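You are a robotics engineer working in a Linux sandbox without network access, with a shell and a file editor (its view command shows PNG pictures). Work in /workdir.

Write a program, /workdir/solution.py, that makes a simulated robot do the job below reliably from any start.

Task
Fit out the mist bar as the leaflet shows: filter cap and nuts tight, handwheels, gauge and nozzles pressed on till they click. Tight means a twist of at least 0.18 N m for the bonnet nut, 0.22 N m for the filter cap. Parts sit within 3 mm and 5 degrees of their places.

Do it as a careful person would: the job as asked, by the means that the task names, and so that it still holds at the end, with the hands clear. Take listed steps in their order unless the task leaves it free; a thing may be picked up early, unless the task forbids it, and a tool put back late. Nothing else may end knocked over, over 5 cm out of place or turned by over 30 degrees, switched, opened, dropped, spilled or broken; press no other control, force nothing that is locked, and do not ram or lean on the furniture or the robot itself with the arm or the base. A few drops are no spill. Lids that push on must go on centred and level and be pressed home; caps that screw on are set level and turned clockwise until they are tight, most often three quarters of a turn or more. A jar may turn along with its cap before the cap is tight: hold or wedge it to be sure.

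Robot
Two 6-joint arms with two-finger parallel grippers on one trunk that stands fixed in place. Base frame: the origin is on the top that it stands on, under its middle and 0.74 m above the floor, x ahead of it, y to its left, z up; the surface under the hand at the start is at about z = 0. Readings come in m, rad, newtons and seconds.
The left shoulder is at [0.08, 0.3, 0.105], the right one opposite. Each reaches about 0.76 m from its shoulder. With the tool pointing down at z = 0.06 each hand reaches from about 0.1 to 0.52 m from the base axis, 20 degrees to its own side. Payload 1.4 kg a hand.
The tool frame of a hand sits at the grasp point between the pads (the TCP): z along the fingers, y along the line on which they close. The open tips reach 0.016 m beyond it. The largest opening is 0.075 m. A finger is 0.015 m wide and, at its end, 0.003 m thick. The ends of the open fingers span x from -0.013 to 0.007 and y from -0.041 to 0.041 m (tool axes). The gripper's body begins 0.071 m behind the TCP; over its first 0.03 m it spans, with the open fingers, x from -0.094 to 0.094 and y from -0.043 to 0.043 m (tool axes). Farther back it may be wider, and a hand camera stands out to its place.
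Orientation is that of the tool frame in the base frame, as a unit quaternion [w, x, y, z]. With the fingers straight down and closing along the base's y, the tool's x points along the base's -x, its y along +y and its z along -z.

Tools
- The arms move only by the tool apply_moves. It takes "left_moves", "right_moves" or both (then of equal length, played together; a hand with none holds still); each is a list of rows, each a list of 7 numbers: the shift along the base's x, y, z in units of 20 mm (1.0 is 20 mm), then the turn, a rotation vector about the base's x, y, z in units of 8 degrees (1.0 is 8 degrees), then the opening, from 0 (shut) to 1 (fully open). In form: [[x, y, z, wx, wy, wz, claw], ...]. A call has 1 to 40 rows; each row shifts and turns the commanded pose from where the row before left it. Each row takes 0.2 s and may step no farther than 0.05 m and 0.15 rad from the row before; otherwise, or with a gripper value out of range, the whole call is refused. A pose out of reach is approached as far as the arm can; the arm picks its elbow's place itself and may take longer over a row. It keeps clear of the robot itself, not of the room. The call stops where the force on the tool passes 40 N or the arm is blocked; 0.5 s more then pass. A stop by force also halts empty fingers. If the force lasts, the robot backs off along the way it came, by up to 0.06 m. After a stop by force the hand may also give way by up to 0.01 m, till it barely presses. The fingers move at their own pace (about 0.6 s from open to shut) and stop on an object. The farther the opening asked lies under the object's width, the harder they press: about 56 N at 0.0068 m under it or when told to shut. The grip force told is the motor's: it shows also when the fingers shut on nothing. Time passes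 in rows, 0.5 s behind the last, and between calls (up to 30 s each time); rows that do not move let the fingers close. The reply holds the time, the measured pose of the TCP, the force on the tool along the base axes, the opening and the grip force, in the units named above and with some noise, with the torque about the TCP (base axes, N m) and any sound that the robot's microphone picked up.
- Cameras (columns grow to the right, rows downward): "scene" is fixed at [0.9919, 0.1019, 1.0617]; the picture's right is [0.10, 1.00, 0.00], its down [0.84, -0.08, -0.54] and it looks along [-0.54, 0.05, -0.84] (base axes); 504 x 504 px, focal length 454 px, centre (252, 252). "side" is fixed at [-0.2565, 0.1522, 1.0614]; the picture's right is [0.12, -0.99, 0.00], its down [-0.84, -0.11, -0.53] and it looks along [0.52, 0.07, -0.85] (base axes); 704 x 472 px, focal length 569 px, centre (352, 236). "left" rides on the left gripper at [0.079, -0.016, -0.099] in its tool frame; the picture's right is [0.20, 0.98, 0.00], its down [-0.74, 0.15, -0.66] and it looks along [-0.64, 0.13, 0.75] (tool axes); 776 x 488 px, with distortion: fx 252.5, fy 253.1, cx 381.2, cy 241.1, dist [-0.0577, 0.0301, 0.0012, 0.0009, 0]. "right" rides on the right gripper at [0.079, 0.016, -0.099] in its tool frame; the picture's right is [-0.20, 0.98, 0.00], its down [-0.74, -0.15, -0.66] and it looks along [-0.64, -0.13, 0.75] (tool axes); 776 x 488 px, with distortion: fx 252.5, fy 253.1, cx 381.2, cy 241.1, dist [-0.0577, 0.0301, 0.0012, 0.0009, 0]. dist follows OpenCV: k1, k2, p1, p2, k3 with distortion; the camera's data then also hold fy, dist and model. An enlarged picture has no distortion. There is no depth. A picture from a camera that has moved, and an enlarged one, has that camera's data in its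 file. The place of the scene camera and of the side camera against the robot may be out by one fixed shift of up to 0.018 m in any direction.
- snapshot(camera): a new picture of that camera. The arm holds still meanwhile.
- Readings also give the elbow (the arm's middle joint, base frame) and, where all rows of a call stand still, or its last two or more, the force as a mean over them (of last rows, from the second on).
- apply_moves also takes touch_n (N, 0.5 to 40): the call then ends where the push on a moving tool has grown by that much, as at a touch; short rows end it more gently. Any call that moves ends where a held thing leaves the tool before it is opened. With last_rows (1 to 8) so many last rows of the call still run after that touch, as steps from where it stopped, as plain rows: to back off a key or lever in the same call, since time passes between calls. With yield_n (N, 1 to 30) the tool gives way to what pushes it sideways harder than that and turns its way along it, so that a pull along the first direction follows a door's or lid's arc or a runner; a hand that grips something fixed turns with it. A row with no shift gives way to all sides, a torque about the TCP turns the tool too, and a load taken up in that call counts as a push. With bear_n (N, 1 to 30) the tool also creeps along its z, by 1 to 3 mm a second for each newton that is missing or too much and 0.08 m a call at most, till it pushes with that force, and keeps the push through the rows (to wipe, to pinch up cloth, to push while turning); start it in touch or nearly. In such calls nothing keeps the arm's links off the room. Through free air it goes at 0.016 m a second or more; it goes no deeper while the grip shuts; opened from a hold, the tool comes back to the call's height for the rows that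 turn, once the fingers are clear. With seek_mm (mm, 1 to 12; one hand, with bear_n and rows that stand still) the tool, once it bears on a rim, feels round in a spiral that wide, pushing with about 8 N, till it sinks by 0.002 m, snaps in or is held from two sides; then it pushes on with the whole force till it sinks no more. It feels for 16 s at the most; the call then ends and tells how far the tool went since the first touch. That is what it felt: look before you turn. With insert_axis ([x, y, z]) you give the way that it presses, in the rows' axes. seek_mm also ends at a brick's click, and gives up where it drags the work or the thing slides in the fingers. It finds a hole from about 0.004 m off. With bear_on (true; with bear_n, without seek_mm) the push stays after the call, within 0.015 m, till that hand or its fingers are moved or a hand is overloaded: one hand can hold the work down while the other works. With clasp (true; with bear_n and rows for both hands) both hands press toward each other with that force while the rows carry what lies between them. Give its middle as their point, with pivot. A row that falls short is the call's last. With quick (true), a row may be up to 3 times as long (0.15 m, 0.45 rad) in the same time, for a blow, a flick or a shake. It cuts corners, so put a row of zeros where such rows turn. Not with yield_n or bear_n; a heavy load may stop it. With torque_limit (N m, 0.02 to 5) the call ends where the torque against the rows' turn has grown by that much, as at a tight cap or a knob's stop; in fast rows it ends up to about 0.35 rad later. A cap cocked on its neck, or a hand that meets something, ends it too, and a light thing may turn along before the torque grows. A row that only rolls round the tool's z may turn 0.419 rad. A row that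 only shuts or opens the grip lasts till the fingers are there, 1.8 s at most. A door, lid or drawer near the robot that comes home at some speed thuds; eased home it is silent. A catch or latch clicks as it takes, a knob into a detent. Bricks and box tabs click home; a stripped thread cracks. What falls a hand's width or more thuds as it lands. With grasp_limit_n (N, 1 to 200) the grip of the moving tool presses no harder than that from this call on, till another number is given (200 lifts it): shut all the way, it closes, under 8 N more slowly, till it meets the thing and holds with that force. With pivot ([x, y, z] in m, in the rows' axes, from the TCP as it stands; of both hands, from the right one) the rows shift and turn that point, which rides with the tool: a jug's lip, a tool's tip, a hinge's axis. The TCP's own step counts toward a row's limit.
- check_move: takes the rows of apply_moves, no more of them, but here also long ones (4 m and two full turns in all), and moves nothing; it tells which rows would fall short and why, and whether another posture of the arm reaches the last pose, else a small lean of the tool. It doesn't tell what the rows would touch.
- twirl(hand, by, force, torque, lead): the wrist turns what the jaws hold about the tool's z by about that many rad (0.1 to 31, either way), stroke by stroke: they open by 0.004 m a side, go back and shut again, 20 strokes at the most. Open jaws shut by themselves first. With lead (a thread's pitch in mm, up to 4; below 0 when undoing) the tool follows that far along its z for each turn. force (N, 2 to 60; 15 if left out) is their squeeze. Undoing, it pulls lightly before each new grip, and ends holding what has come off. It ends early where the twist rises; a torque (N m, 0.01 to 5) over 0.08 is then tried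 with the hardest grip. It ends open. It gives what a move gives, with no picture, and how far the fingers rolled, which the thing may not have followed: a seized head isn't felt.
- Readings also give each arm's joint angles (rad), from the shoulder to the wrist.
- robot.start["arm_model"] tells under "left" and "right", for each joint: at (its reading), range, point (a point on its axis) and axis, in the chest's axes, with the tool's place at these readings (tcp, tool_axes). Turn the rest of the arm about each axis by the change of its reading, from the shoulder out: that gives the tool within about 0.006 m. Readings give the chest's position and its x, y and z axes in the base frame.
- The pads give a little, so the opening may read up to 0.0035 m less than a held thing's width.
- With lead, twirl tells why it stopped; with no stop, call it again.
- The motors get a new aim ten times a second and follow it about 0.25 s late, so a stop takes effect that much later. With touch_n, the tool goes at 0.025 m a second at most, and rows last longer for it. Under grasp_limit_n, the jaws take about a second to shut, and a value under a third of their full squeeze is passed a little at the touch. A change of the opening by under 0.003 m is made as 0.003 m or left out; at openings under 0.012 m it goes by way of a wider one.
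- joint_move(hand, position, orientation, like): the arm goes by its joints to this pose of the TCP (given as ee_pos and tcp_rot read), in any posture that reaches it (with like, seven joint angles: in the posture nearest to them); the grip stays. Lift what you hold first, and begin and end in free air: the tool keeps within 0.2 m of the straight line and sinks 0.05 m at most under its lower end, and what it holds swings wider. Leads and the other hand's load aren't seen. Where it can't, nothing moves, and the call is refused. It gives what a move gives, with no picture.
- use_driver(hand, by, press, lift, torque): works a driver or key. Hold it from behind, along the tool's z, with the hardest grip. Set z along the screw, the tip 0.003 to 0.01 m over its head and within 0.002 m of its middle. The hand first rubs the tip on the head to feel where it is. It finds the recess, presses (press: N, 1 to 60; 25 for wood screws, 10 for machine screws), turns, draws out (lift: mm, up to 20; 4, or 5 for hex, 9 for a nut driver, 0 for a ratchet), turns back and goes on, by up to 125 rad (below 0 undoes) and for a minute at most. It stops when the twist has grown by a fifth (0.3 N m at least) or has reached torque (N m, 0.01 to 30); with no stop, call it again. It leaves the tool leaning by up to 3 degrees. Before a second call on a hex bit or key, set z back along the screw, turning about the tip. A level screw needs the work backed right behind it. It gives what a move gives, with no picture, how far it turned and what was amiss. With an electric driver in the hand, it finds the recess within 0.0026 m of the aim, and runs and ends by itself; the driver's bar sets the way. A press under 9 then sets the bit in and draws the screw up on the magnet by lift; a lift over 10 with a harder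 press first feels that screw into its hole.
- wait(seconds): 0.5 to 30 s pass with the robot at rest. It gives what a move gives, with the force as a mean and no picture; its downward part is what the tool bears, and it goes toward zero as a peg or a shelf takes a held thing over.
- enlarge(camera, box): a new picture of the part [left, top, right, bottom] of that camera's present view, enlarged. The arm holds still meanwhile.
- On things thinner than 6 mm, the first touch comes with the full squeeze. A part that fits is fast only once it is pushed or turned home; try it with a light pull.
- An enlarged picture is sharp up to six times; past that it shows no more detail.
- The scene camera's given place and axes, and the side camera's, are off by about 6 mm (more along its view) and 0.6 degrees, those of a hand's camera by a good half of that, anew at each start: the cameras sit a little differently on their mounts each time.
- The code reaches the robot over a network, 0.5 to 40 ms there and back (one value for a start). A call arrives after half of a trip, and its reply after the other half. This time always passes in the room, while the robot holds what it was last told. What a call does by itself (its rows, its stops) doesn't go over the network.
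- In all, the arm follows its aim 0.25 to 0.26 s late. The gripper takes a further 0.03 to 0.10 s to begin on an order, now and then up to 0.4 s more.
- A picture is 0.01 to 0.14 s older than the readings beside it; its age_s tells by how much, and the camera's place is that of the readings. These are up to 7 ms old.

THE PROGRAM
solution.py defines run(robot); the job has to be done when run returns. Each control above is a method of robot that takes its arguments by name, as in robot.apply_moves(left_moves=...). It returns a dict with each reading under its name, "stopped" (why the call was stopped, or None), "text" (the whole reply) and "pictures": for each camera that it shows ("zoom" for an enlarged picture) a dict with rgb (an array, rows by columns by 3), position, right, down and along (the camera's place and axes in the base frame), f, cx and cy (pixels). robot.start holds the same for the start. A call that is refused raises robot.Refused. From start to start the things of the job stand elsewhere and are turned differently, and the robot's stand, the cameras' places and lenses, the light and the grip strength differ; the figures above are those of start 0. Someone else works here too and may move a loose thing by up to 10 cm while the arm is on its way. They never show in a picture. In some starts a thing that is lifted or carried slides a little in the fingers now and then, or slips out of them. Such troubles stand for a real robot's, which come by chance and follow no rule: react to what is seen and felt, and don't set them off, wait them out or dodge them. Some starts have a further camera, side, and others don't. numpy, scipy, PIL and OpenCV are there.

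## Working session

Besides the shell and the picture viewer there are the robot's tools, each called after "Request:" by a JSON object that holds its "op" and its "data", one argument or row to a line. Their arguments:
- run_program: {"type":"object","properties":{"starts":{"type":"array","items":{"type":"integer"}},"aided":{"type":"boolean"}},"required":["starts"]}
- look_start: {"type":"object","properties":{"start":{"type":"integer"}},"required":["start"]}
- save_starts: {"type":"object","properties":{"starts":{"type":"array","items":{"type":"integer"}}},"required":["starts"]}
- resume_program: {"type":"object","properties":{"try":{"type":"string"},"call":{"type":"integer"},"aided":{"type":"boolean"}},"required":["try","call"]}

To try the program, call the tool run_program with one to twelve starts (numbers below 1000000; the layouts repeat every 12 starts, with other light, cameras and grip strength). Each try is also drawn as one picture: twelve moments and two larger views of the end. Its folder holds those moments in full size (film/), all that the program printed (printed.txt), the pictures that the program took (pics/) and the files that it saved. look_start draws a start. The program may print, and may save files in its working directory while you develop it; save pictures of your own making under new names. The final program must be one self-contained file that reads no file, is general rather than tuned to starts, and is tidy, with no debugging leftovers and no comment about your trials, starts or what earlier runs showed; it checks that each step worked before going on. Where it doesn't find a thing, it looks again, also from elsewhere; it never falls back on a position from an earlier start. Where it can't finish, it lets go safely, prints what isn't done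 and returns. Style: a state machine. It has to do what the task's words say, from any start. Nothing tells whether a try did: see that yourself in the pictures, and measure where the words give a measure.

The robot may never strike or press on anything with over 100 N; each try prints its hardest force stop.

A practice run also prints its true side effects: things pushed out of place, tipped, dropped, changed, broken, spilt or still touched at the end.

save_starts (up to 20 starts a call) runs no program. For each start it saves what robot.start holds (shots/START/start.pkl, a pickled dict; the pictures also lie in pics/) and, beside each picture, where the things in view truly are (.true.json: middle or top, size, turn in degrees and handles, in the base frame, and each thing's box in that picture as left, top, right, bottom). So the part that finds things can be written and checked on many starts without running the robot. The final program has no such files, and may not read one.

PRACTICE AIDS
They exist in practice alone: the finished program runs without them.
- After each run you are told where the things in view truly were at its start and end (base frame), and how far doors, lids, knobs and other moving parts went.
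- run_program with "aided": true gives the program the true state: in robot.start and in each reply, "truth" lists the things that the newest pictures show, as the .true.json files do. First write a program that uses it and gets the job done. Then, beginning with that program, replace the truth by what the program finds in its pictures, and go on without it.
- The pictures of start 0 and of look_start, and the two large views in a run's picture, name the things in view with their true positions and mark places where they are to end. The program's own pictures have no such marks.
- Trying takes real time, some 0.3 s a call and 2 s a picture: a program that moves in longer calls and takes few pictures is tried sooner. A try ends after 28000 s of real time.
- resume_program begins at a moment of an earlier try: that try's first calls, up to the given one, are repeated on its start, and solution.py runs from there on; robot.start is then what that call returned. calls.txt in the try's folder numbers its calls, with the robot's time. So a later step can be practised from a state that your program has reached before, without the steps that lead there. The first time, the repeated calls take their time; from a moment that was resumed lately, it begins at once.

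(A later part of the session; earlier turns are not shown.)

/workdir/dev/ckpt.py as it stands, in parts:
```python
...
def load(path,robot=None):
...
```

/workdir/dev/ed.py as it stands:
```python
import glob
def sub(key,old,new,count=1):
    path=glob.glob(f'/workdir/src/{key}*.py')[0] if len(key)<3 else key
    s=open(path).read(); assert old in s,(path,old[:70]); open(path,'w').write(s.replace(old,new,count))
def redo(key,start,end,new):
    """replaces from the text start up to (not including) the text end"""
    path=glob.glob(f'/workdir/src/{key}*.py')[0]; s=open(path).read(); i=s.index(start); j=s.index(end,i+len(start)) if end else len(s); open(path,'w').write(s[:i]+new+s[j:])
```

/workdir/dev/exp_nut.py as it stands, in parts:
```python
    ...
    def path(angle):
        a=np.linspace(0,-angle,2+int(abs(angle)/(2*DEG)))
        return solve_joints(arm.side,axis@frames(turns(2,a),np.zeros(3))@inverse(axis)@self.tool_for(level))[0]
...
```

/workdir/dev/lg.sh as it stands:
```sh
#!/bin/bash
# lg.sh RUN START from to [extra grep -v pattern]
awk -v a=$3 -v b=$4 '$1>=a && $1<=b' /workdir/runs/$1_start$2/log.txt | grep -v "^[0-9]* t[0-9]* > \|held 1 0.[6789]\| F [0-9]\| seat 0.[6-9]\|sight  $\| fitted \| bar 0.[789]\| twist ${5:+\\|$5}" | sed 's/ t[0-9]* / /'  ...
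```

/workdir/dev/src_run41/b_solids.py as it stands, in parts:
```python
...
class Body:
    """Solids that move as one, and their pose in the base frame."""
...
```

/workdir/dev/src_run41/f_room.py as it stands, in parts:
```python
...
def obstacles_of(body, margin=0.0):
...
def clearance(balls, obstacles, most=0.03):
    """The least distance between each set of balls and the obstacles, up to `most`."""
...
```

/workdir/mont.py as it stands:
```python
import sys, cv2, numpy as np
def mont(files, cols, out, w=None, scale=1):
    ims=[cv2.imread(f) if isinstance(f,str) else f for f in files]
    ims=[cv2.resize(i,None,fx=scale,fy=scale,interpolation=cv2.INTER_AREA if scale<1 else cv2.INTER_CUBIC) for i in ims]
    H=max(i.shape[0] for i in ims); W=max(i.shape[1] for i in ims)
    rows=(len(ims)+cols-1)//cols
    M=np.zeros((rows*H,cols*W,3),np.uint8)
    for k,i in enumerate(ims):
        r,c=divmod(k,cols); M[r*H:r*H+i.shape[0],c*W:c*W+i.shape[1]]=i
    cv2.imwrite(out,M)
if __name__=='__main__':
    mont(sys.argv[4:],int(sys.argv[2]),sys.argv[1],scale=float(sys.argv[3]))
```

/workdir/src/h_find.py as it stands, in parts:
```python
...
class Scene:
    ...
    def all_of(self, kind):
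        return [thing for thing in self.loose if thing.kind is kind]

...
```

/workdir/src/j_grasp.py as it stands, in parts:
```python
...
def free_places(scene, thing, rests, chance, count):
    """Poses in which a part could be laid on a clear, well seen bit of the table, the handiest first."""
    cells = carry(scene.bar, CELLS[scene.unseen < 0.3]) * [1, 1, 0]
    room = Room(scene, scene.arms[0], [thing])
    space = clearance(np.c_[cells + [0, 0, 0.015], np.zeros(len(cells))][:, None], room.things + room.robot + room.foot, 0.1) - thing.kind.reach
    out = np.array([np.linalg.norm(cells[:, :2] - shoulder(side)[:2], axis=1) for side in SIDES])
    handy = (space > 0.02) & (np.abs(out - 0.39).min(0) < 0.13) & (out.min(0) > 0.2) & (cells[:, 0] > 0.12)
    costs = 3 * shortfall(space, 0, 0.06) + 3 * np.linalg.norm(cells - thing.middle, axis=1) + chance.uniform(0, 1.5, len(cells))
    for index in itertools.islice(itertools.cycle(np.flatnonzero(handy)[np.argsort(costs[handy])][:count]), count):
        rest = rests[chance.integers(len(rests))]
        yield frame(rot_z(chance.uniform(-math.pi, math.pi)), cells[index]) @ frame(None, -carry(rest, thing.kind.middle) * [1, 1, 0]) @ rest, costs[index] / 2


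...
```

View /workdir/runs/041_start24/film/11_2787s.png

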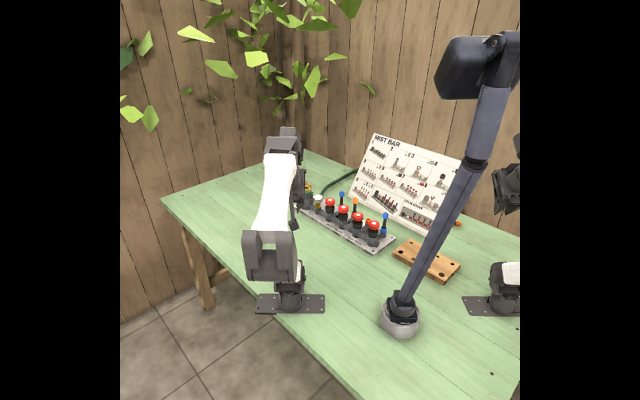

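```bash
cd /workdir && cat src/c_models.py; sed -n '/^PAINT\|^HUES\|^LIKENESS\|^PALETTE\|^LOOKS/,+6p' src/b_solids.py | head -50
```

```text
# ---------------------------------------------------------------- the things of the job (sizes in mm)

class Kind:
    """A kind of loose thing: its shape, how many there are, the hue by which it is spotted and half the width of
    that spot, and the poses in which it rests on a level top."""

    def __init__(self, name, solids, count, hue, spot, rests, spacing):
        self.name, self.solids, self.count, self.rests = name, solids, count, rests
        self.hue, self.spot = HUES.index(hue), spot * MM
        self.skin = Skin(solids, spacing * MM)
        self.middle = (self.skin.points.min(0) + self.skin.points.max(0)) / 2
        self.reach = float(np.linalg.norm(self.skin.points - self.middle, axis=1).max())


class PartKind(Kind):
    """A turned part. `holds` are the round stretches (radius, from, to) by which it is gripped. Each of its `rests`, the
    usual one first, is the tilt of its axis and the height of its foot."""

    def __init__(self, name, outline, count, hue, spot, holds, rests):
        shape = Lathe(outline)
        self.radius, self.height = shape.rz.max(0)
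        self.holds = np.array(holds) * MM
        rests = [frame(rot_y(tilt * DEG), (0, 0, height * MM)) for tilt, height in rests]
        super().__init__(name, [shape], count, hue, spot, rests, 1.6 + self.radius / MM / 6)


def nozzle(colour):
    outline = [(0, 0, "black"), (3.9, 0), (4.9, 1), (4.9, 14.6), (7.9, 14.6), (7.9, 18.5), (5.8, 21.2), (5.8, 59.6, colour), (10, 59.6),
               (10, 72.8), (5, 79), (2.1, 79, "brass"), (2.1, 80.4), (0, 80.4)]
    return PartKind(colour + " nozzle", outline, 2, colour, 8, [(5.8, 22, 59), (10, 59.6, 72.8)], [(87.4, 7.3), (0, 0)])


SCREEN = PartKind("filter screen", [
    (0, 0, "yellow"), (15, 0), (15.4, 0.5), (15.4, 6.8), (14.6, 6.8, "mesh"), (14.6, 55.3, "yellow"), (15.4, 55.3), (15.4, 61.5),
    (15, 62), (11.3, 62, "brass bore"), (11.3, 55, "bore"), (11.3, 20), (0, 20)], 1, "yellow", 4, [(15.3, 0, 62)], [(0, 0), (90, 15.4)])
RING = PartKind("sealing ring", [
    (23.3, 0, "green side"), (27, 0), (27.5, 0.5), (27.5, 5.5, "green"), (27, 6), (23.3, 6, "green side"), (23.3, 0)],
    1, "green", 2.6, [], [(0, 0)])
CAP = PartKind("filter cap", [(22, 0, "black"), (27.2, 0), (27.2, 31), (26, 35.4, "black top"), (20.3, 38.4), (0, 38.4)],
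               1, "dark", 22, [(27.2, 0, 31)], [(0, 0), (180, 38.4), (90, 27.2)])
CARTRIDGE = PartKind("cartridge", [
    (0, 0, "steel"), (7, 0), (8, 1), (8, 6.3, "rubber"), (8, 8.2, "steel"), (8, 18.2, "rubber"), (8, 20.1, "steel"), (8, 25.6, "brass"),
    (11.3, 25.6), (11.3, 28.7), (5.9, 28.7), (5.9, 56.7), (4.6, 58), (0, 58)], 4, "yellow", 7, [(5.9, 29, 57), (8, 1, 25)], [(0, 0), (82.6, 7.9)])
NUT = PartKind("bonnet nut", [(13, 0, "black"), (18.1, 0), (18.1, 15, "black top"), (17.1, 16), (6.6, 16, "black"), (6.6, 12), (13, 12), (13, 0)],
               4, "dark", 10, [(18.1, 0, 15)], [(0, 0), (180, 16), (90, 18.1)])
WHEEL = PartKind("handwheel", [(6, 0, "red side"), (19, 0), (19, 12.7, "red"), (17.1, 15), (8, 15, "white"), (0, 15)],
                 4, "red", 7, [(19, 0, 12.7)], [(0, 0), (180, 15), (90, 19)])
GAUGE = PartKind("gauge", [
    (0, 0, "brass"), (3.8, 0), (4.8, 1), (4.8, 15.5), (7.9, 15.5), (7.9, 29.5, "chrome"), (20.8, 29.5), (20.8, 45.4, "grey"),
    (18.4, 46.8, "white"), (0, 46.8)], 1, "white", 9, [(20.8, 29.5, 45.4)], [(0, 0), (180, 46.8), (61, 4), (90, 20.8)])
BLUE, ORANGE = nozzle("blue"), nozzle("orange")

FILTER_AT, GAUGE_AT = (-135, 0), (-67, 0)
VALVES_AT = [(70 * i, 0) for i in range(4)]
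NOZZLES_AT = [((70 * i, 66), kind) for i, kind in enumerate((BLUE, ORANGE, ORANGE, BLUE))]


class Seat:
    """Where a part goes: its place on the bar, the heights of its foot at which it clears what stands there, enters
    and is home, and whether it is laid in, pressed or screwed."""

    def __init__(self, kind, at, over, entry, home, fixing):
        self.kind, self.pose, self.fixing = kind, at_mm(*at, home), fixing
        self.over, self.entry, self.home = over * MM, entry * MM, home * MM


STEPS = [[Seat(SCREEN, FILTER_AT, 85.7, 85.7, 40.2, "lay")], [Seat(RING, FILTER_AT, 102.5, 85.7, 66.2, "lay")],
         [Seat(CAP, FILTER_AT, 102.5, 85.7, 72, "screw")], [Seat(CARTRIDGE, at, 65.7, 65.7, 40.5, "lay") for at in VALVES_AT],
         [Seat(NUT, at, 98.7, 86.7, 57, "screw") for at in VALVES_AT], [Seat(WHEEL, at, 98.7, 98.7, 88.8, "press") for at in VALVES_AT],
         [Seat(GAUGE, GAUGE_AT, 55.7, 55.7, 40.5, "press")], [Seat(kind, at, 49.7, 49.7, 35.3, "press") for at, kind in NOZZLES_AT]]


def post(at, body, shoulder_z, neck, top, bore, depth, paint="grey"):
    inner = "bore" if paint == "grey" else paint + " bore"
    return Lathe([(0, 11.3, "grey"), (body, 11.3), (body, shoulder_z - 0.6), (body - 0.6, shoulder_z), (neck, shoulder_z + 0.01, paint),
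                  (neck, top - 0.6), (neck - 0.6, top), (bore + 1.3, top), (bore, top - 1.3, inner), (bore, top - depth),
                  (0, top - depth)], at_mm(*at))


BAR = [block((-179.5, 249.5), (-40, 94), (0, 11.3), "plate"), rod(11.3, (-135, 0, 23.8), (235, 0, 23.8), "grey"),
       post(FILTER_AT, 27.7, 66.2, 21.5, 85.7, 16.3, 45.5), post(GAUGE_AT, 12.7, 40.7, 11, 55.7, 5.3, 15.5, "brass"),
       *(post(at, 16.7, 52.2, 12.4, 65.7, 8.4, 25) for at in VALVES_AT),
       *(post(at, 11.7, 33.7, 11, 49.7, 5.3, 14.5, kind.name.split()[0]) for at, kind in NOZZLES_AT),
       *(rod(7.3, (x, 10, 22), (x, 66, 22), "grey") for x, _ in VALVES_AT)]
HOSE = [rod(9, a, b, "hose") for a, b in itertools.pairwise(
    [(-135, 20, 23.5), (-137, 65, 22), (-152, 100, 16), (-196, 155, 9), (-215, 220, 9), (-222, 340, 9)])]
WALL = [block((-900, 1000), (480, 560), (0, 900), "unknown"), block((-900, -765), (-900, 560), (0, 900), "unknown")]
BAR_SKIN = Skin(BAR, 14 * MM)
SHEET = Hull(list(itertools.product((-208, 208), (0, 4), (0, 298))), "paper", frame(rot_x(-30.2 * DEG), (0, 0, 7 * MM)))
EASEL = [block((-205, 205), (10, 200), (-10, 100), "unknown")]
LEAFLET = Kind("leaflet", [SHEET], 1, "white", 25, [np.eye(4)], 18)
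BIG_RACK = Kind("big rack", [block((-94, 94), (-55, 55), (0, 24), "wood")], 1, "wood", 22, [np.eye(4)], 9)
PEG = Lathe([(0, 20, "wood side"), (25, 20), (25, 28), (18.8, 28), (18.8, 33, "wood"), (17.8, 34), (0, 34)], at_mm(30, 0))
SMALL_RACK = Kind("ring rack", [block((-70, 70), (-31, 31), (0, 20), "wood"), PEG], 1, "wood", 18, [np.eye(4)], 7)
RACKS, PEG_STEP = (BIG_RACK, SMALL_RACK), 28 * MM
FIXTURES = (LEAFLET, *RACKS)
PARTS = (WHEEL, BLUE, ORANGE, SCREEN, CARTRIDGE, GAUGE, RING, CAP, NUT)

STAND = [rod(54, (0, 0, 0), (0, 0, 60), "unknown"), rod(40, (0, 0, 60), (0, 0, 110), "unknown"), rod(22, (0, 0, 100), (-325, 0, 1000), "unknown")]
ARM_FOOT = [block((-37, 37), (-101, 101), (0, 20), "unknown"), rod(40, (0, 0, 20), (0, 0, 105), "unknown")]
LIMBS = ((1, [rod(46, (0, 0, -35), (0, 0, 300), "unknown")]), (2, [rod(42, (-55, 0, -20), (-60, 0, 280), "unknown")]))
WRIST = [rod(60, (-35, 0, -260), (-35, 0, -70), "unknown"), rod(18, (0, 0, -115), (100, 0, -108), "unknown")]

FINGER_CUTS = ((14.2, 5.6, -6.5, -0.1, 2.9), (-12.6, 5.7, -29.6, 0.7, 7.7), (-56, 6.1, -66.9, 3.5, 25.6))
FINGERS = [(side, [(x, side * y, z) for z, front, back, inner, outer in FINGER_CUTS[k:k + 2] for x in (front, back) for y in (inner, outer)])
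           for side in (1, -1) for k in (0, 1)]
PALM = [block((-97, 10), (-70, 70), (-95, -55), "unknown"), block((-97, 0), (-50, 50), (-150, -95), "unknown")]


def fingers(gap):
    return [Hull(corners, "finger", frame(None, (0, side * gap / 2, 0))) for side, corners in FINGERS]
HUES = ("table", "dark", "grey", "white", "red", "orange", "yellow", "wood", "green", "blue")
COLOURS = {  # each paint's usual colour, and the hues that it may show
    "table": ((145, 180, 150), "table"), "plate": ((170, 175, 185), "white grey dark"), "grey": ((100, 108, 120), "grey dark"),
    "bore": ((48, 50, 60), "dark grey"), "black": ((48, 52, 53), "dark"), "black top": ((78, 78, 86), "dark grey"),
    "rubber": ((25, 25, 28), "dark grey"), "finger": ((62, 64, 68), " ".join(HUES)), "white": ((220, 224, 230), "white grey"),
    "paper": ((225, 225, 220), "white grey dark red blue orange"), "steel": ((185, 185, 182), "white grey dark"),
    "mesh": ((125, 132, 138), "grey white dark"), "chrome": ((115, 135, 115), "table grey dark white"),
PAINT = {name: i for i, name in enumerate(COLOURS)}
PALETTE = np.array([colour for colour, _ in COLOURS.values()], float)
LIKENESS = np.array([[1 if hue in hues.split() else -1 if hue == "table" else -0.6 for hue in HUES] for _, hues in COLOURS.values()])


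class Lathe:
    """A turned shape. Its outline (radius and height in mm, paint of the face that begins there)
```

```bash
cd /workdir && ls shots | head -30 | tr '\n' ' '; python - <<'EOF'
import cv2,glob,sys,json
sys.path.insert(0,'/workdir')
from mont import mont
ims=[]
for s in (0,3,5,7,9,11):
    f=sorted(glob.glob(f'shots/{s}/pics/*scene.png'))
    if f: ims.append(cv2.resize(cv2.imread(f[0]),None,fx=1.25,fy=1.25,interpolation=cv2.INTER_CUBIC))
mont(ims,3,'/workdir/v/m.png')
EOF
```

```text
(no output)
```

View /workdir/v/m.png

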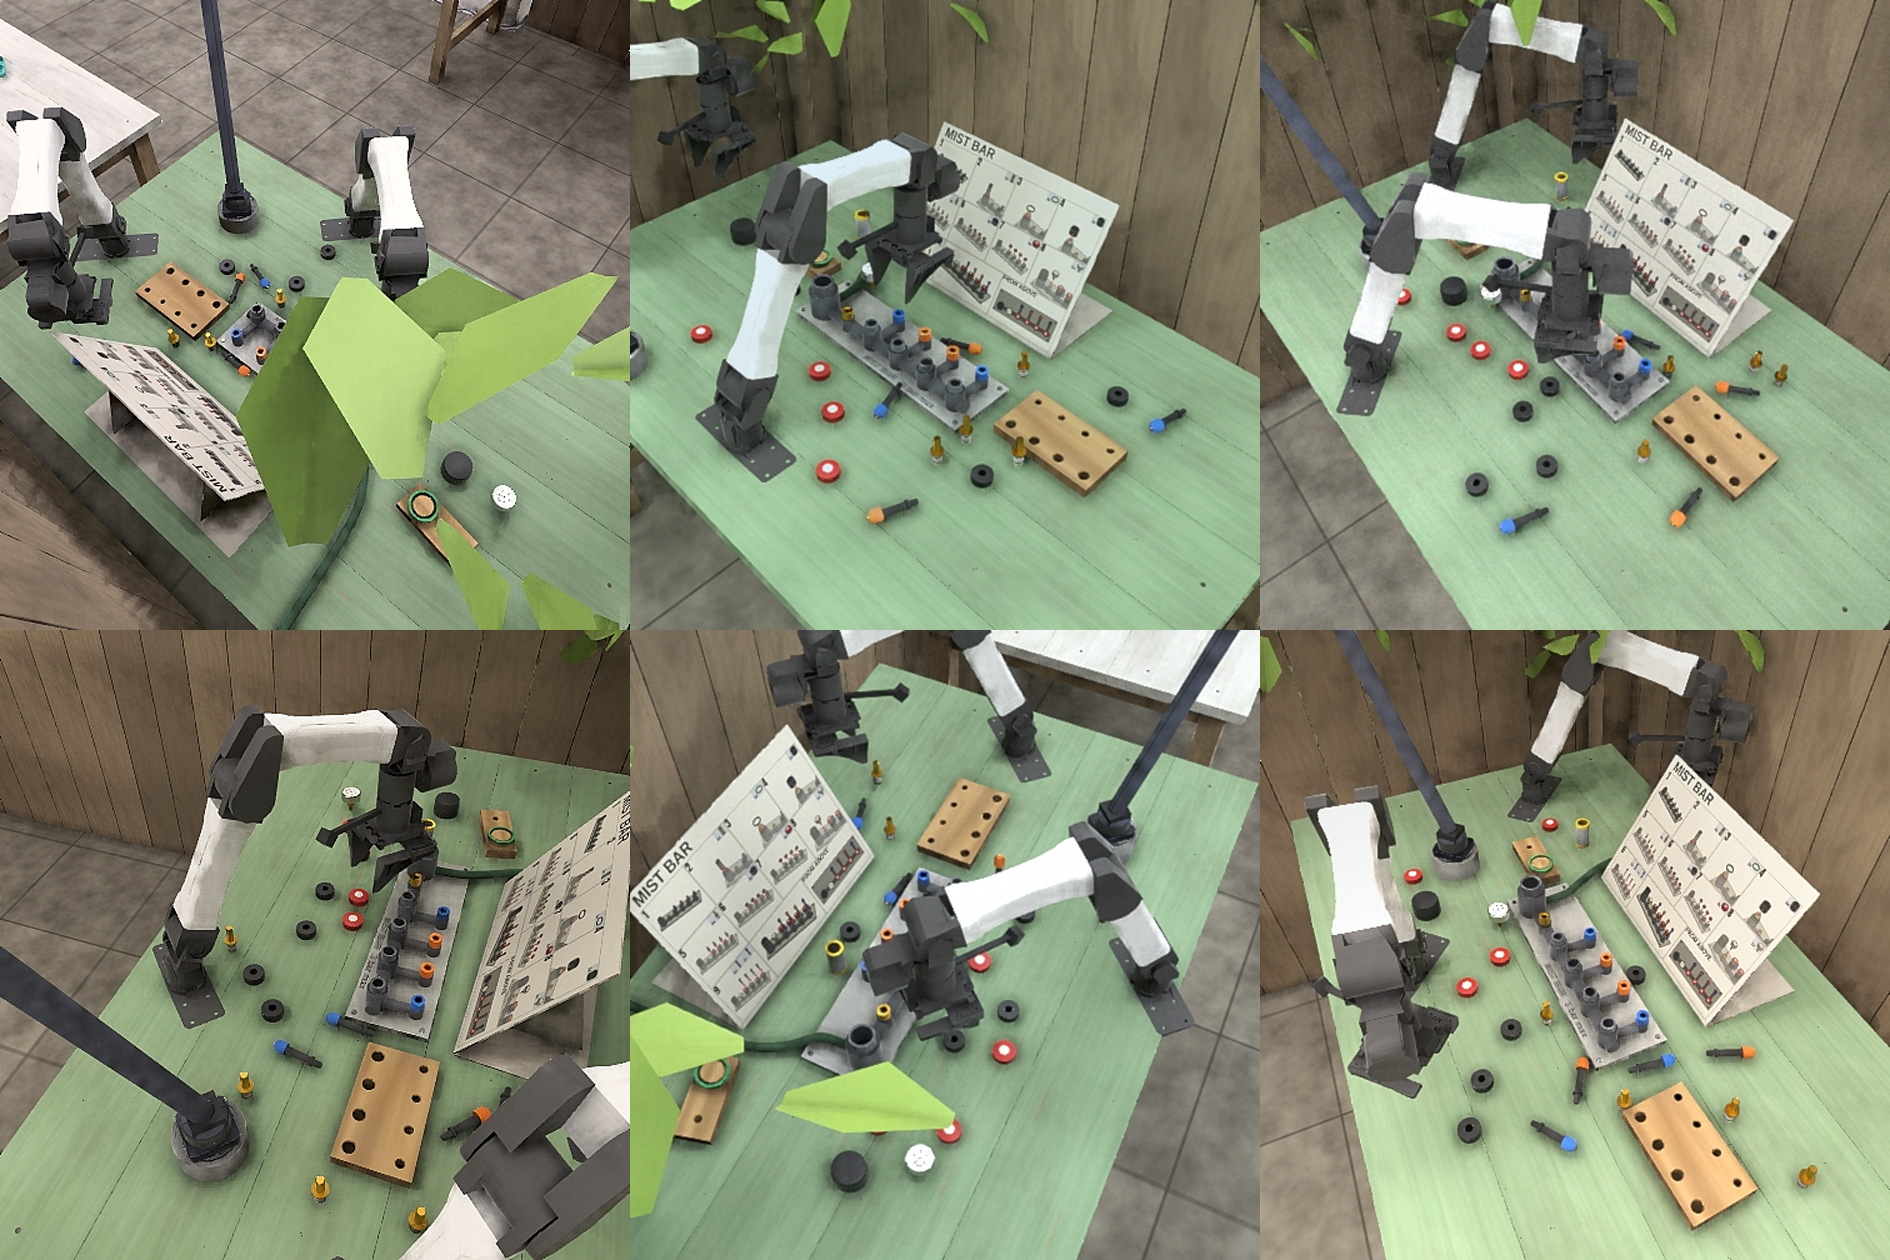

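```bash
cd /workdir && python - <<'EOF'
import sys; sys.path.insert(0,'dev')
from ed import *
sub('j','''    space = clearance(np.c_[cells + [0, 0, 0.015], np.zeros(len(cells))][:, None], room.things + room.robot + room.foot, 0.1) - thing.kind.reach
''','''    taken = room.things + room.robot + room.foot + [obstacles_of(Body(EASEL, leaflet.pose), 0.03)[0] for leaflet in scene.all_of(LEAFLET)]
    space = clearance(np.c_[cells + [0, 0, 0.015], np.zeros(len(cells))][:, None], taken, 0.1) - thing.kind.reach
''')
EOF
grep -a -n "MOVE cartridge \[8\|MISSED\|GIVE UP\|RESCUE" runs/041_start29/log.txt | cut -c1-200 | head -20
```

```text
42:78 t189 MOVE blue nozzle [571.2 -189.9 9.1] right tilt -67.5 skew 0 cost 18.1 RESCUE [317. -397.7 7.3]
505:483 t910 MOVE cartridge [826.1 -271.4 29.1] right tilt 79 h [0. 0. 55.6] skew 44.3 cost 31.2 table [495.4 -596.4 7.9]
524:504 t938 MISSED
528:507 t943 MOVE cartridge [825.3 -267.1 29. ] right tilt 80.2 h [0. 0. 56.2] skew 45.2 cost 35.3 table [459.5 -638.6 7.9]
547:523 t962 MISSED
611:589 t1076 GIVE UP ['cartridge', 'bonnet nut', 'handwheel']
```

```bash
cd /workdir && dev/lg.sh 041 29 483 535 | cut -c1-150; ls runs/041_start29 | grep -E "^[sc]0(48|49|50|51|52)" | tr '\n' ' '; cat src/g_arm.py
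```

```text
483 INSPECT cartridge felt True seen True [0.4 -0.3 -0.2] [0.1 -0.2] TRUE [-3.  1.] z[41. 99.] yaw 35.0 tilt 0
483 FITTED cartridge
483 MOVE cartridge [826.1 -271.4 29.1] right tilt 79 h [0. 0. 55.6] skew 44.3 cost 31.2 table [495.4 -596.4 7.9]
487 again cartridge 1.45 0.708 0.788 [-0.8 4.6 -1. ]
487 seen [-0.7 4.8 -0.1] slip [-0. 0. -0.9] arm off [-0.3 -4.2 5.4 -4.5 -17.2 2.9]
489 again cartridge 1.45 0 0.0465 [0. 0. 0.]
489 again cartridge 1.35 0.695 0.842 [0.6 -6.9 -0.4]
489 seen [-0.1 -2.2 -0.1] slip [-0. 0. -0.4] arm off [-1.4 9. 0.2 -3.2 -4. 5.3]
491 again cartridge 1.45 0.694 0.769 [-0.4 6.1 -0.5]
491 seen [-0.5 3.9 -0.1] slip [-0. 0. -0.5] arm off [0.1 -4.7 -0.8 -2.4 3. -0.5]
493 again cartridge 1.45 0.688 0.838 [-0.1 -5.4 -1.1]
493 seen [-0.6 -1.5 -0.1] slip [0. 0. -1.1] arm off [0.4 5.8 -0.2 0.4 2.8 0.7]
494 near [-2.2 0.4 -2.4] for 15.3
502    dip 4.06 left 3.16 gave -0.0672 calls 7 lead 1.39
503 down [-0.2 -1.6 3.5] [-0.1 -1.4 -0.3]
504 gap 0 width 11.8 force 41.9 [0.5 -0. 3.6 -0.9 -12.9 -0. ]
504 MISSED
507 again cartridge 1.45 0 0.0539 [0. 0. 0.]
507 again cartridge 1.35 0.71 0.747 [-0.2 5.8 -1.2]
507 MOVE cartridge [825.3 -267.1 29. ] right tilt 80.2 h [0. 0. 56.2] skew 45.2 cost 35.3 table [459.5 -638.6 7.9]
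511 again cartridge 1.45 0.728 0.762 [0.9 -5.5 -0.8]
511 seen [0.9 -5.6 -0. ] slip [-0. -0. -0.8] arm off [-0.7 6.3 9.6 -3.1 -18.3 0.1]
513 again cartridge 1.45 0.66 0.767 [-0.3 6.3 -0.2]
513 again cartridge 1.35 0.66 0.767 [-0.3 6.3 -0.2]
513 seen [0.5 0.7 -0. ] slip [0. 0. -0.2] arm off [0.2 -4.7 -6.8 -0.9 6.1 3.4]
515 again cartridge 1.45 0.696 0.791 [-0.1 -5.8 -2.4]
515 seen [0.5 -5.1 -0. ] slip [0. 0. -2.4] arm off [-1.4 7.7 4.5 1.4 -10. 3.7]
517 again cartridge 1.45 0.677 0.841 [-0.1 5.3 -0.1]
517 seen [0.2 0. -0. ] slip [-0. 0. -0.1] arm off [-0.5 -5.8 -8.7 -0.8 5.7 -3.4]
518 near [-0.7 -0. 7.5] for 15.3
521    dip 7.49 left 6.54 gave 2.67 calls 3 lead 0.899
522 down [-0.4 0.3 6.6] [0.1 -0.6 -0.1]
523 gap 0 width 11.8 force 41.3 [-0. 0.5 0.1 -0. -0.1 0.6]
523 MISSED
526 again cartridge 1.45 0 -0.769 [0. 0. 0.]
526 again cartridge 1.35 0 -0.333 [0.7 18. 0. ]
526 again cartridge 1.25 0 -0.3 [1. 13.7 -11. ]
526 again cartridge 1.25 0 -0.325 [7.6 16.4 -14.5]
526 again cartridge 1.25 0 -0.272 [1.1 16.2 -10.6]
526 again cartridge 1.25 0 -0.27 [0.7 12.7 -13.5]
526 again cartridge 1.25 0 -0.256 [-4.1 21.7 -10.4]
526 again cartridge 1.25 0 -0.321 [-6.2 23. -5.6]
526 again cartridge 0 0 -0.346 [-0.2 17.5 0. ]
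526 NOT THERE
531 no move for cartridge [array([ 800.1699, -230.1267,   11.4799])]
534 no move for cartridge [array([ 800.1699, -230.1267,   11.4799])]
c0482_inspect.pkl c0483_accept.pkl c0483_approach.pkl c0483_choose.pkl c0486_aim.pkl c0493_reach.pkl c0503_grasp.pkl c0504_missed.pkl c0507_approach.pkl c0507_choose.pkl c0510_aim.pkl c0517_reach.pkl c0522_grasp.pkl c0523_missed.pkl c0526_look_back.pkl s0483_fitted.jpg s0483_seat.jpg s0487_pick.jpg s0489_pick.jpg s0491_pick.jpg s0493_pick.jpg s0511_pick.jpg s0513_pick.jpg s0515_pick.jpg s0517_pick.jpg 

# ---------------------------------------------------------------- arms

VERBOSE = False  #D
OPEN = 0.075
FAST, SLOW = 0.04, 0.01
STIFFNESS = np.array([80.0, 80, 80, 10, 10, 10])
FRICTION, FRICTION_PER_LOAD = np.array([8, 5, 9, 10, 12, 11]) * MM, np.array([2, 2, 1.5, 7, 7, 7]) * MM
FLEX = np.array([1.1, 1.0, 3.0, 5.0]) * MM
PLAY, SAG = np.array([3.5, 1, 0.4, 1, 1, 1.6]) * MM, np.array([0, -2, -2, -2, 0, 0]) * MM


class Calibration:
    """A Kalman filter for the place of the bar, and for each arm's joint offsets, camera mount and give under load."""

    def __init__(self):
        self.state = np.r_[np.zeros(3), np.zeros(12), FLEX, np.zeros(12), FLEX]
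        self.loosen()

    def loosen(self):
        arm = [0.01, 0.012, 0.02, 0.03, 0.03, 0.06] + [0.004] * 3 + [0.006] * 3 + [0.0004, 0.0005, 0.003, 0.003]
        self.doubt = np.diag(np.r_[0.02, 0.02, 0.06, arm, arm] ** 2)

    @staticmethod
    def span(side):
        return np.arange(16) + (3 if side == "left" else 19)

    def bar(self, state=None):
        x, y, yaw = (self.state if state is None else state)[:3]
        return frame(rot_z(yaw), (x, y, 0))

    def slopes(self, pose_of):
        """How a pose, given as a function of the state, changes with it."""
        pose = pose_of(self.state)
        return np.array([step_between(pose, pose_of(self.state + step)) for step in np.eye(len(self.state)) * 1e-6]).T / 1e-6

    def learn(self, view, solids, seen, others, noise, guess, least=0.45):
        """Fits solids to a view; `seen` gives their pose as a function of the state. Returns the fit if it is sound."""
        pose, slopes = seen(self.state), self.slopes(seen)
        doubt = slopes @ self.doubt @ slopes.T + noise
        reach = np.clip(2.5 * math.sqrt(np.linalg.eigvalsh(doubt[:3, :3])[-1]), 2 * MM, 0.014)
        fit = Fit(view, Body(solids, pose), others, doubt, reach, guess(pose, reach))
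        if fit.match < least or fit.points < 30:
            return None
        softening = np.linalg.inv(np.eye(6) + fit.knowledge @ noise)
        self.doubt = np.linalg.inv(np.linalg.inv(self.doubt) + slopes.T @ softening @ fit.knowledge @ slopes)
        self.doubt = (self.doubt + self.doubt.T) / 2
        self.state = self.state + self.doubt @ slopes.T @ softening @ fit.evidence
        return fit


class Arm:
    """One arm. Poses and joint angles are the true ones as far as the calibration knows them; the aim that is
    sent to the motors leads them by each joint's sag, friction and play."""

    def __init__(self, robot, side, calibration):
        self.robot, self.side, self.calibration = robot, side, calibration
        self.lens = robot.start["pictures"][side]
        self.read, self.play = None, np.zeros(6)
        self.stickiness, self.push = np.ones(6), np.zeros(6)
        self.take(robot.start)
        self.aim, self.opening, self.adrift, self.heard = self.read.copy(), OPEN, False, ""
        self.mount = inverse(tool_pose(side, self.read)) @ picture_pose(self.lens)
        self.held, self.failures = None, []

    def take(self, reply):
        """Keeps the readings of a reply."""
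        side, sign = self.side, -SIDES[self.side]
        q = reply[side + "_joint angles"]
        rough = np.array([sign * q[0], q[1], q[3], q[4], sign * (q[5] - math.pi / 2), sign * q[6]])
        slopes = jacobian(side, rough)[:3]
        read = rough + slopes.T @ np.linalg.solve(slopes @ slopes.T + 0.12 ** 2 * np.eye(3), reply[side + "_ee_pos"] - tool_pose(side, rough)[:3, 3])
        if self.read is not None:
            self.play = np.clip(self.play - (read - self.read), -PLAY, PLAY)
        self.read, self.gap = read, reply[side + "_finger_gap"]
        self.wrench = np.r_[reply[side + "_contact_force"], reply[side + "_torque"]]
        self.reply = reply

    def bias(self, torques, state=None):
        """How far the joints are beyond their readings when they bear these torques."""
        own = (self.calibration.state if state is None else state)[self.calibration.span(self.side)]
        return own[:6] + np.r_[0, own[12:], 0] * torques

    def true(self, reading, state=None):
        return reading + self.bias(gravity(self.side, reading), state)

    @property
    def joints(self):
        return self.read + self.play + self.bias(gravity(self.side, self.read) - torques_for(self.side, self.read, self.push))

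    @property
    def pose(self):
        return tool_pose(self.side, self.joints)

    def camera_in_tool(self, state=None):
        state = self.calibration.state if state is None else state
        return stepped(self.mount, state[self.calibration.span(self.side)[6:12]])

    def camera(self, reading, state=None):
        return tool_pose(self.side, self.true(reading, state)) @ self.camera_in_tool(state)

    def row(self, step):
        return np.r_[step / np.repeat([0.02, 8 * DEG], 3), self.opening / OPEN].tolist()

    def rows_to(self, aims):
        rows, last = [], self.aim
        for aim in aims:
            span = step_between(*tool_pose(self.side, np.array([last, aim])))
            count = 1 + int(max(norm(span[:3]) / 0.042, norm(span[3:]) / 0.13, np.abs(aim - last).max() / 0.2))
            poses = tool_pose(self.side, np.linspace(last, aim, count + 1))
            rows += [self.row(step_between(a, b)) for a, b in itertools.pairwise(poses)]
            last = aim
        return rows

    def solve(self, poses):
        """The joint angles for tool poses, and how far inside the motors' ranges they are (below 0: out of reach)."""
        joints, beyond = solve_joints(self.side, poses)
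        return joints, self.inside(joints) - beyond

    def inside(self, joints):
        reading = joints - self.bias(0)
        return np.minimum(reading - LOWEST, HIGHEST - reading).min(-1)

    def raised(self, tools, by):
        """Tool poses so much higher. With the arm nearly stretched they also turn as it does about its shoulder, to stay within reach."""
        out = (tools[..., :3, 3] - shoulder(self.side)) * [1, 1, 0]
        far, swing = np.linalg.norm(out, axis=-1), np.arctan2(out[..., 1], out[..., 0])
        turn = turns(2, swing) @ turns(1, -by / far * np.interp(self.solve(tools)[0][..., 2], (0.9, 1.3), (1, 0))) @ turns(2, -swing)
        return frames(turn @ tools[..., :3, :3], tools[..., :3, 3] + by * UP)

    def anchor(self):
        """Tells the motors their aim outright, as after a call that was cut short it is unknown."""
        pose = tool_pose(self.side, self.aim)
        turn = np.roll(Rotation.from_matrix(pose[:3, :3]).as_quat(), 1)
        with contextlib.suppress(self.robot.Refused):
            self.take(self.robot.joint_move(hand=self.side, position=pose[:3, 3].tolist(), orientation=turn.tolist(),
                                            like=self.reply[self.side + "_joint angles"]))
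            self.adrift = False

    def send(self, aims, opening=None, **options):
        """Plays aims (joint angles as read) as rows. Tells whether all of them were played."""
        if self.adrift:
            self.anchor()
        aims = np.clip(aims, LOWEST - [0, 0, 0.07, 0, 0, 0], HIGHEST)
        self.opening = self.opening if opening is None else float(np.clip(opening, 0, OPEN))
        rows, self.aim = self.rows_to(aims), aims[-1]
        for first in range(0, len(rows), 40):
            reply = self.robot.apply_moves(**{self.side + "_moves": rows[first:first + 40]}, **options)
            self.take(reply)
            self.heard += " ".join(line for line in reply["text"].splitlines() if "heard" in line)
            if reply["stopped"] or "out of reach" in reply["text"]:
                note('cut short:', reply['stopped'], [l for l in reply['text'].splitlines() if 'reach' in l])  #D
                self.aim, self.adrift, self.push = self.read.copy(), True, np.zeros(6)
                return False
        return True

    def rows_of(self, legs):
        """The joint angles, row by row, along legs: each is a path of joint angles and its pace in metres a row."""
        goals = [self.joints]
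        for path, pace in legs:
            goals += list(eased(self.side, np.r_[goals[-1:], np.atleast_2d(path)], pace))
        return np.array(goals)

    def leads(self, goals, pushes):
        """The aims that take the joints through some goals while the tool pushes, and for the last of them each joint's
        friction, the way it goes and the angle at which it took that way."""
        aims, last, turned, way, slack = [], goals[0], goals[0], np.zeros(6), -self.play
        for goal, push in zip(goals[1:], pushes):
            moved = np.abs(goal - last) > 1.5 * MM
            turned = np.where(moved & (np.sign(goal - last) != way), last, turned)
            way, last = np.where(moved, np.sign(goal - last), way), np.where(moved, goal, last)
            slack = np.where(way == 0, slack, way * PLAY)
            load = torques_for(self.side, goal, push)
            borne = gravity(self.side, goal) - load
            aims.append(goal - self.bias(borne) + SAG + slack + way * self.friction(borne) + load / STIFFNESS)
        return aims, self.friction(borne), way, turned

    def reaches(self, *legs):
        """Asks the robot whether it would follow some legs without meeting itself."""
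        if self.adrift:
            self.anchor()
        aims = np.array(self.leads(self.rows_of(legs), itertools.repeat(np.zeros(6)))[0])
        poses = tool_pose(self.side, np.r_[[self.aim], aims[::-(1 + len(aims) // 40)][::-1]])
        rows = [self.row(step_between(a, b)) for a, b in itertools.pairwise(poses)]
        return "every row is in reach" in self.robot.check_move(**{self.side + "_moves": rows})["text"]

    def follow(self, *legs, rest=2, free=True, push=(0,) * 6, **options):
        """Goes along legs while its push (a force, and its moment about the base's origin) changes to the one given.
        In free air it learns the joints' friction."""
        goals, push = list(self.rows_of(legs)), np.array(push, float)
        ramp = 1 + int(norm(push[:3] - self.push[:3]) / 3)
        goals += goals[-1:] * max(ramp + 1 - len(goals), 0)
        aims, friction, way, turned = self.leads(goals, [self.push + (push - self.push) * min(row / ramp, 1) for row in range(1, len(goals))])
        self.push = push
        played = self.send(aims + aims[-1:] * rest + [aims[-1] - way * friction], **options)
        short = (goals[-1] - self.joints) * (np.abs(goals[-1] - turned) > 12 * MM) * np.abs(way)
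        note('   short', short * 1e3, 'way', way.astype(int), 'free' if free else '') if VERBOSE else 0  #D
        if played and free and goals[-1][2] > 1.1 and legs and legs[-1][1] < FAST:
            self.stickiness = np.clip(self.stickiness * (1 + 0.08 * way * np.clip(short, -8 * MM, 8 * MM) / friction), 0.7, 1.4)
        return played

    def exerted(self):  #D
        return np.linalg.lstsq(jacobian(self.side, self.joints).T, STIFFNESS * (self.aim - self.read - SAG), rcond=1e-3)[0]  #D
  #D
    def dip(self, point, depth):
        """Lowers a point of the tool by the shoulder joint alone, step by step till it is there or stands on something.
        The other joints stick and keep it on its way."""
        top, first, slope = carry(self.pose, point)[2], self.joints[1], -self.slopes(point)[2, 1]
        friction, aim = self.friction(gravity(self.side, self.read))[1], self.aim.copy()
        aim[1] = self.read[1] + SAG[1] + 0.7 * friction
        for _ in range(16):
            sunk = top - carry(self.pose, point)[2]
            wrist_gave, shoulder_lags = (self.joints[1] - first) * slope - sunk, ((aim - self.read - SAG)[1] - 1.25 * friction) * slope
            if depth - sunk < 0.6 * MM or wrist_gave > 1.3 * MM or shoulder_lags > 3 * MM:
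                break
            aim[1] += np.clip(0.85 * (depth - sunk), 1.2 * MM, 3 * MM) / slope
            if not self.send([aim] * 2):
                return
        note('   dip', depth * 1e3, 'left', (depth - sunk) * 1e3, 'gave', wrist_gave * 1e3, 'calls', _, 'lead', (aim - self.read - SAG)[1] / friction)  #D
        aim[1] = self.read[1] + SAG[1]
        self.send([aim])

    def friction(self, torques):
        """By how much the aim has to lead each joint to move it while it bears these torques."""
        return (FRICTION + FRICTION_PER_LOAD * np.abs(torques)) * self.stickiness

    def doubt_in_height(self, tool):
        """By how much the shoulder's friction may leave the tool above or below a pose."""
        joints = self.solve(tool)[0]
        return 2 * MM + self.friction(gravity(self.side, joints))[1] * abs(jacobian(self.side, joints)[2, 1]) / 2

    def slopes(self, point):
        """How a point of the tool moves with each joint."""
        slopes = jacobian(self.side, self.joints)
        return slopes[:3] + np.cross(slopes[3:].T, self.pose[:3, :3] @ point).T

    def line_to(self, pose, start=None):
        """The joint angles along a straight line to a pose of the tool."""
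        start = self.pose if start is None else start
        span = step_between(start, pose)
        count = 1 + int(max(norm(span[:3]) / 0.004, norm(span[3:]) / 0.04))
        return solve_joints(self.side, np.array([stepped(start, span * (i + 1) / count) for i in range(count)]))[0]

    def go(self, pose, pace=0.015, **options):
        return self.follow((self.line_to(pose), pace), **options)

    def unswung(self, pose, point):
        """A pose, leaned a little about a point of the tool where that spares a move of the base joint, which has much play."""
        swing, wrist, pivot = self.joints[0], carry(pose, -TCP), carry(pose, point)
        sideways = np.array([-math.sin(swing), math.cos(swing), 0])
        axis = np.cross(wrist - pivot, sideways)
        lean = -axis * ((wrist - shoulder(self.side)) @ sideways) / (axis @ axis)
        return frame(rot_vec(lean), pivot) @ shifted(pose, -pivot) if norm(lean) < 1.3 * DEG else pose

    def nudge(self, point, goal, within):
        """Turns the wrist, which moves more finely than the arm, till a dip would take a point of the tool to a goal."""
        misses = [np.inf] * 2
        for _ in range(6):
            slopes, miss = self.slopes(point), goal - carry(self.pose, point)
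            turn = np.linalg.solve(slopes[:, [1, 3, 4]].T @ slopes[:, [1, 3, 4]] + 0.01 ** 2 * np.eye(3), slopes[:, [1, 3, 4]].T @ miss)[1:]
            misses.append(norm((miss - slopes[:, 1] * miss[2] / slopes[2, 1])[:2]))
            if misses[-1] < within or misses[-1] > 0.9 * misses[-3] > 2 * within:
                break
            if not self.follow((self.joints + np.r_[0, 0, 0, np.clip(turn, -0.03, 0.03), 0], FAST)):
                break
        return misses[-1] < within

    def grip(self, opening, **options):
        """Works the fingers while the arm stands still."""
        self.send([self.aim] * 3, opening, **options)

    def look(self, points=None, margin=0.01, closest=6):
        """A picture from the hand, enlarged on some points (`closest` times at most) if any are given."""
        height, width = self.lens["rgb"].shape[:2]
        reading = self.read + self.play
        pose = self.camera(reading)
        low, high = np.zeros(2), np.array([width, height], float)
        if points is not None:
            local = carry(inverse(pose), np.atleast_2d(points))
            depth = np.maximum(local[:, 2:], 0.03)
            slope = np.clip(local[:, :2] / depth, -1.5, 1.5)
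            square = (slope ** 2).sum(1, keepdims=True)
            k1, k2 = self.lens["dist"][:2]
            pixels = slope * (1 + k1 * square + k2 * square ** 2) * self.lens["f"] + [self.lens["cx"], self.lens["cy"]]
            rim = margin / depth * self.lens["f"]
            first, last = (pixels - rim).min(0), (pixels + rim).max(0)
            half = high / 2 * np.clip(((last - first) / high).max(), 1 / closest, 1)
            middle = np.clip((first + last) / 2, half, high - half)
            low, high = np.maximum(middle - half, 0), np.minimum(middle + half, high)
        reply = self.robot.enlarge(camera=self.side, box=[*map(float, low), *map(float, high)])
        view = View(reply["pictures"]["zoom"], pose)
        view.arm, view.reading, view.gap, view.zoom = self, reading, self.gap, width / (high - low)[0]
        return view


def pushing(point, force):
    """A downward push at a point."""
    return -force * np.r_[UP, np.cross(point, UP)]


def eased(side, path, pace):
    """The rows that lead along a path of joint angles, beginning and ending gently."""
    travel = np.linalg.norm(np.diff(tool_pose(side, path)[:, :3, 3], axis=0), axis=1)
    along = np.r_[0, np.cumsum(np.maximum(travel, 0.3 * np.linalg.norm(np.diff(path, axis=0), axis=1)) + 1e-9)]
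    count = math.ceil(along[-1] / pace) + 2 * (along[-1] > pace)
    steps = np.minimum(np.minimum(np.arange(count) + 1, count - np.arange(count)), 3)
    return np.array([np.interp(np.cumsum(steps) / steps.sum() * along[-1], along, angles) for angles in path.T]).T


def picture_pose(picture):
    axes = np.c_[picture["right"], picture["down"], picture["along"]]
    return frame(Rotation.from_matrix(axes).as_matrix(), picture["position"])
```

```bash
cd /workdir; for s in 24 25 26 27 28 29 30 31 32 33 34 35; do echo -n "$s: "; grep -a -E " (seen|MOVE) " runs/041_start$s/log.txt | awk '/MOVE/{n=0} /seen \[/{n++; if(n==2)a++; if(n==3)b++; if(n==4)c++; if(n==1)t++} END{print t,a,b,c}'; done
```

```text
24: 30 4 1 1
25: 25 3 1 
26: 27 8 2 2
27: 25 3  
28: 26 3 1 1
29: 26 2 2 2
30: 29 6 1 
31: 28 5 1 1
32: 26 5  
33: 27   
34: 29 3 1 1
35: 31 6  
```

```bash
cd /workdir && cat dev/spy.py; cat dev/drive.py; ls runs/041_start29/pics | head -8; ls runs/041_start29/pics | wc -l; python - <<'EOF'
import pickle
f=open('runs/041_start29/log.pkl','rb'); L=[]
try:
    while 1: L.append(pickle.load(f))
except EOFError: pass
print(len(L)); x=L[0] if len(L)>1 else L[0][0]; L=L if len(L)>1 else L[0]
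print(len(L))
for e in L[:4]: print(str(e)[:600])
EOF
```

```text
"""Practice-only instrumentation."""
import pickle,time,cv2,numpy as np
class Spy:
    def __init__(s,robot): s.robot=robot; s.start=robot.start; s.Refused=robot.Refused; s.log=[]; s.n=0; s.t=0; s.spent=0; s.last=robot.start
    def __getattr__(s,name):
        def call(**k):
            t=time.time(); r=getattr(s.robot,name)(**k); s.spent+=time.time()-t; s.n+=1; s.t=r.get('time_s',s.t); s.last=r; s.truth=r.get('truth',getattr(s,'truth',None))
            s.log.append(dict(n=s.n,name=name,args=k,r={a:b for a,b in r.items() if a not in('pictures',)}))
            return r
        return call
def keep_view(view,tag,store,scene):
    p={k:v for k,v in view.picture.items() if k!='rgb'}
    store.append(dict(tag=tag,pic=p,png=cv2.imencode('.png',view.picture['rgb'])[1],pose=view.pose.copy(),side=view.arm.side,zoom=view.zoom,reading=view.reading,gap=view.gap,other=view.other_joints,state=scene.calibration.state.copy()))
"""Practice driver: checkpoints and logs around the state machine."""
import lib,ckpt,time,traceback,os,glob
from lib import *
from spy import Spy,keep_view
def drive(robot,resume=None,stop=None,setup=None,views=False):
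    R=Spy(robot); DBG.spy=R; DBG.log=open('log.txt','w'); t0=time.time(); store=[]; crashes=0
    if resume:
        job,name,R.n=ckpt.load(resume,R)
        for a in job.scene.arms:
            if a.side+'_ee_pos' in robot.start: a.take(robot.start)
    else: job,name=Job(R),'look_round'
    if views:
        look=lib.Scene.look
        def look2(s,arm,points=None,*a,**k):
            v=look(s,arm,points,*a,**k); keep_view(v,'full' if points is None else 'zoom',store,s); store[-1]['n']=R.n; return v
        lib.Scene.look=look2
    if setup: name=setup(job) or name
    state=getattr(job,name)
    try:
        while state:
            name=state.__name__; ckpt.save((job,name,R.n),f'c{R.n:04d}_{name}.pkl'); note('>',name)
            if stop and stop(job,name): break
            try: state=state()
            except robot.Refused as e:
                note('REFUSED',str(e)[:300],traceback.format_exc()[-700:]); state=job.choose if job.may('refusal',4) else None
            except (KeyError,AttributeError,TypeError,ValueError,IndexError,NameError,AssertionError,ZeroDivisionError,np.linalg.LinAlgError):
                note('CRASH',traceback.format_exc()); print('CRASH',traceback.format_exc()[-300:]); crashes+=1
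                state=job.choose if crashes<4 else None
    except Exception:
        note(traceback.format_exc()); print(traceback.format_exc()[-600:])
    finally:
        note('real',round(time.time()-t0),'robot',round(R.spent),'cpu',round(time.process_time()))
        pickle.dump(dict(views=store,log=R.log,start=robot.start,state=job.scene.calibration.state),open('log.pkl','wb'))
000_left.json
000_left.png
000_right.json
000_right.png
000_scene.json
000_scene.png
000_side.json
000_side.png
462
1Traceback (most recent call last):
  File "<stdin>", line 6, in <module>
KeyError: 0
```

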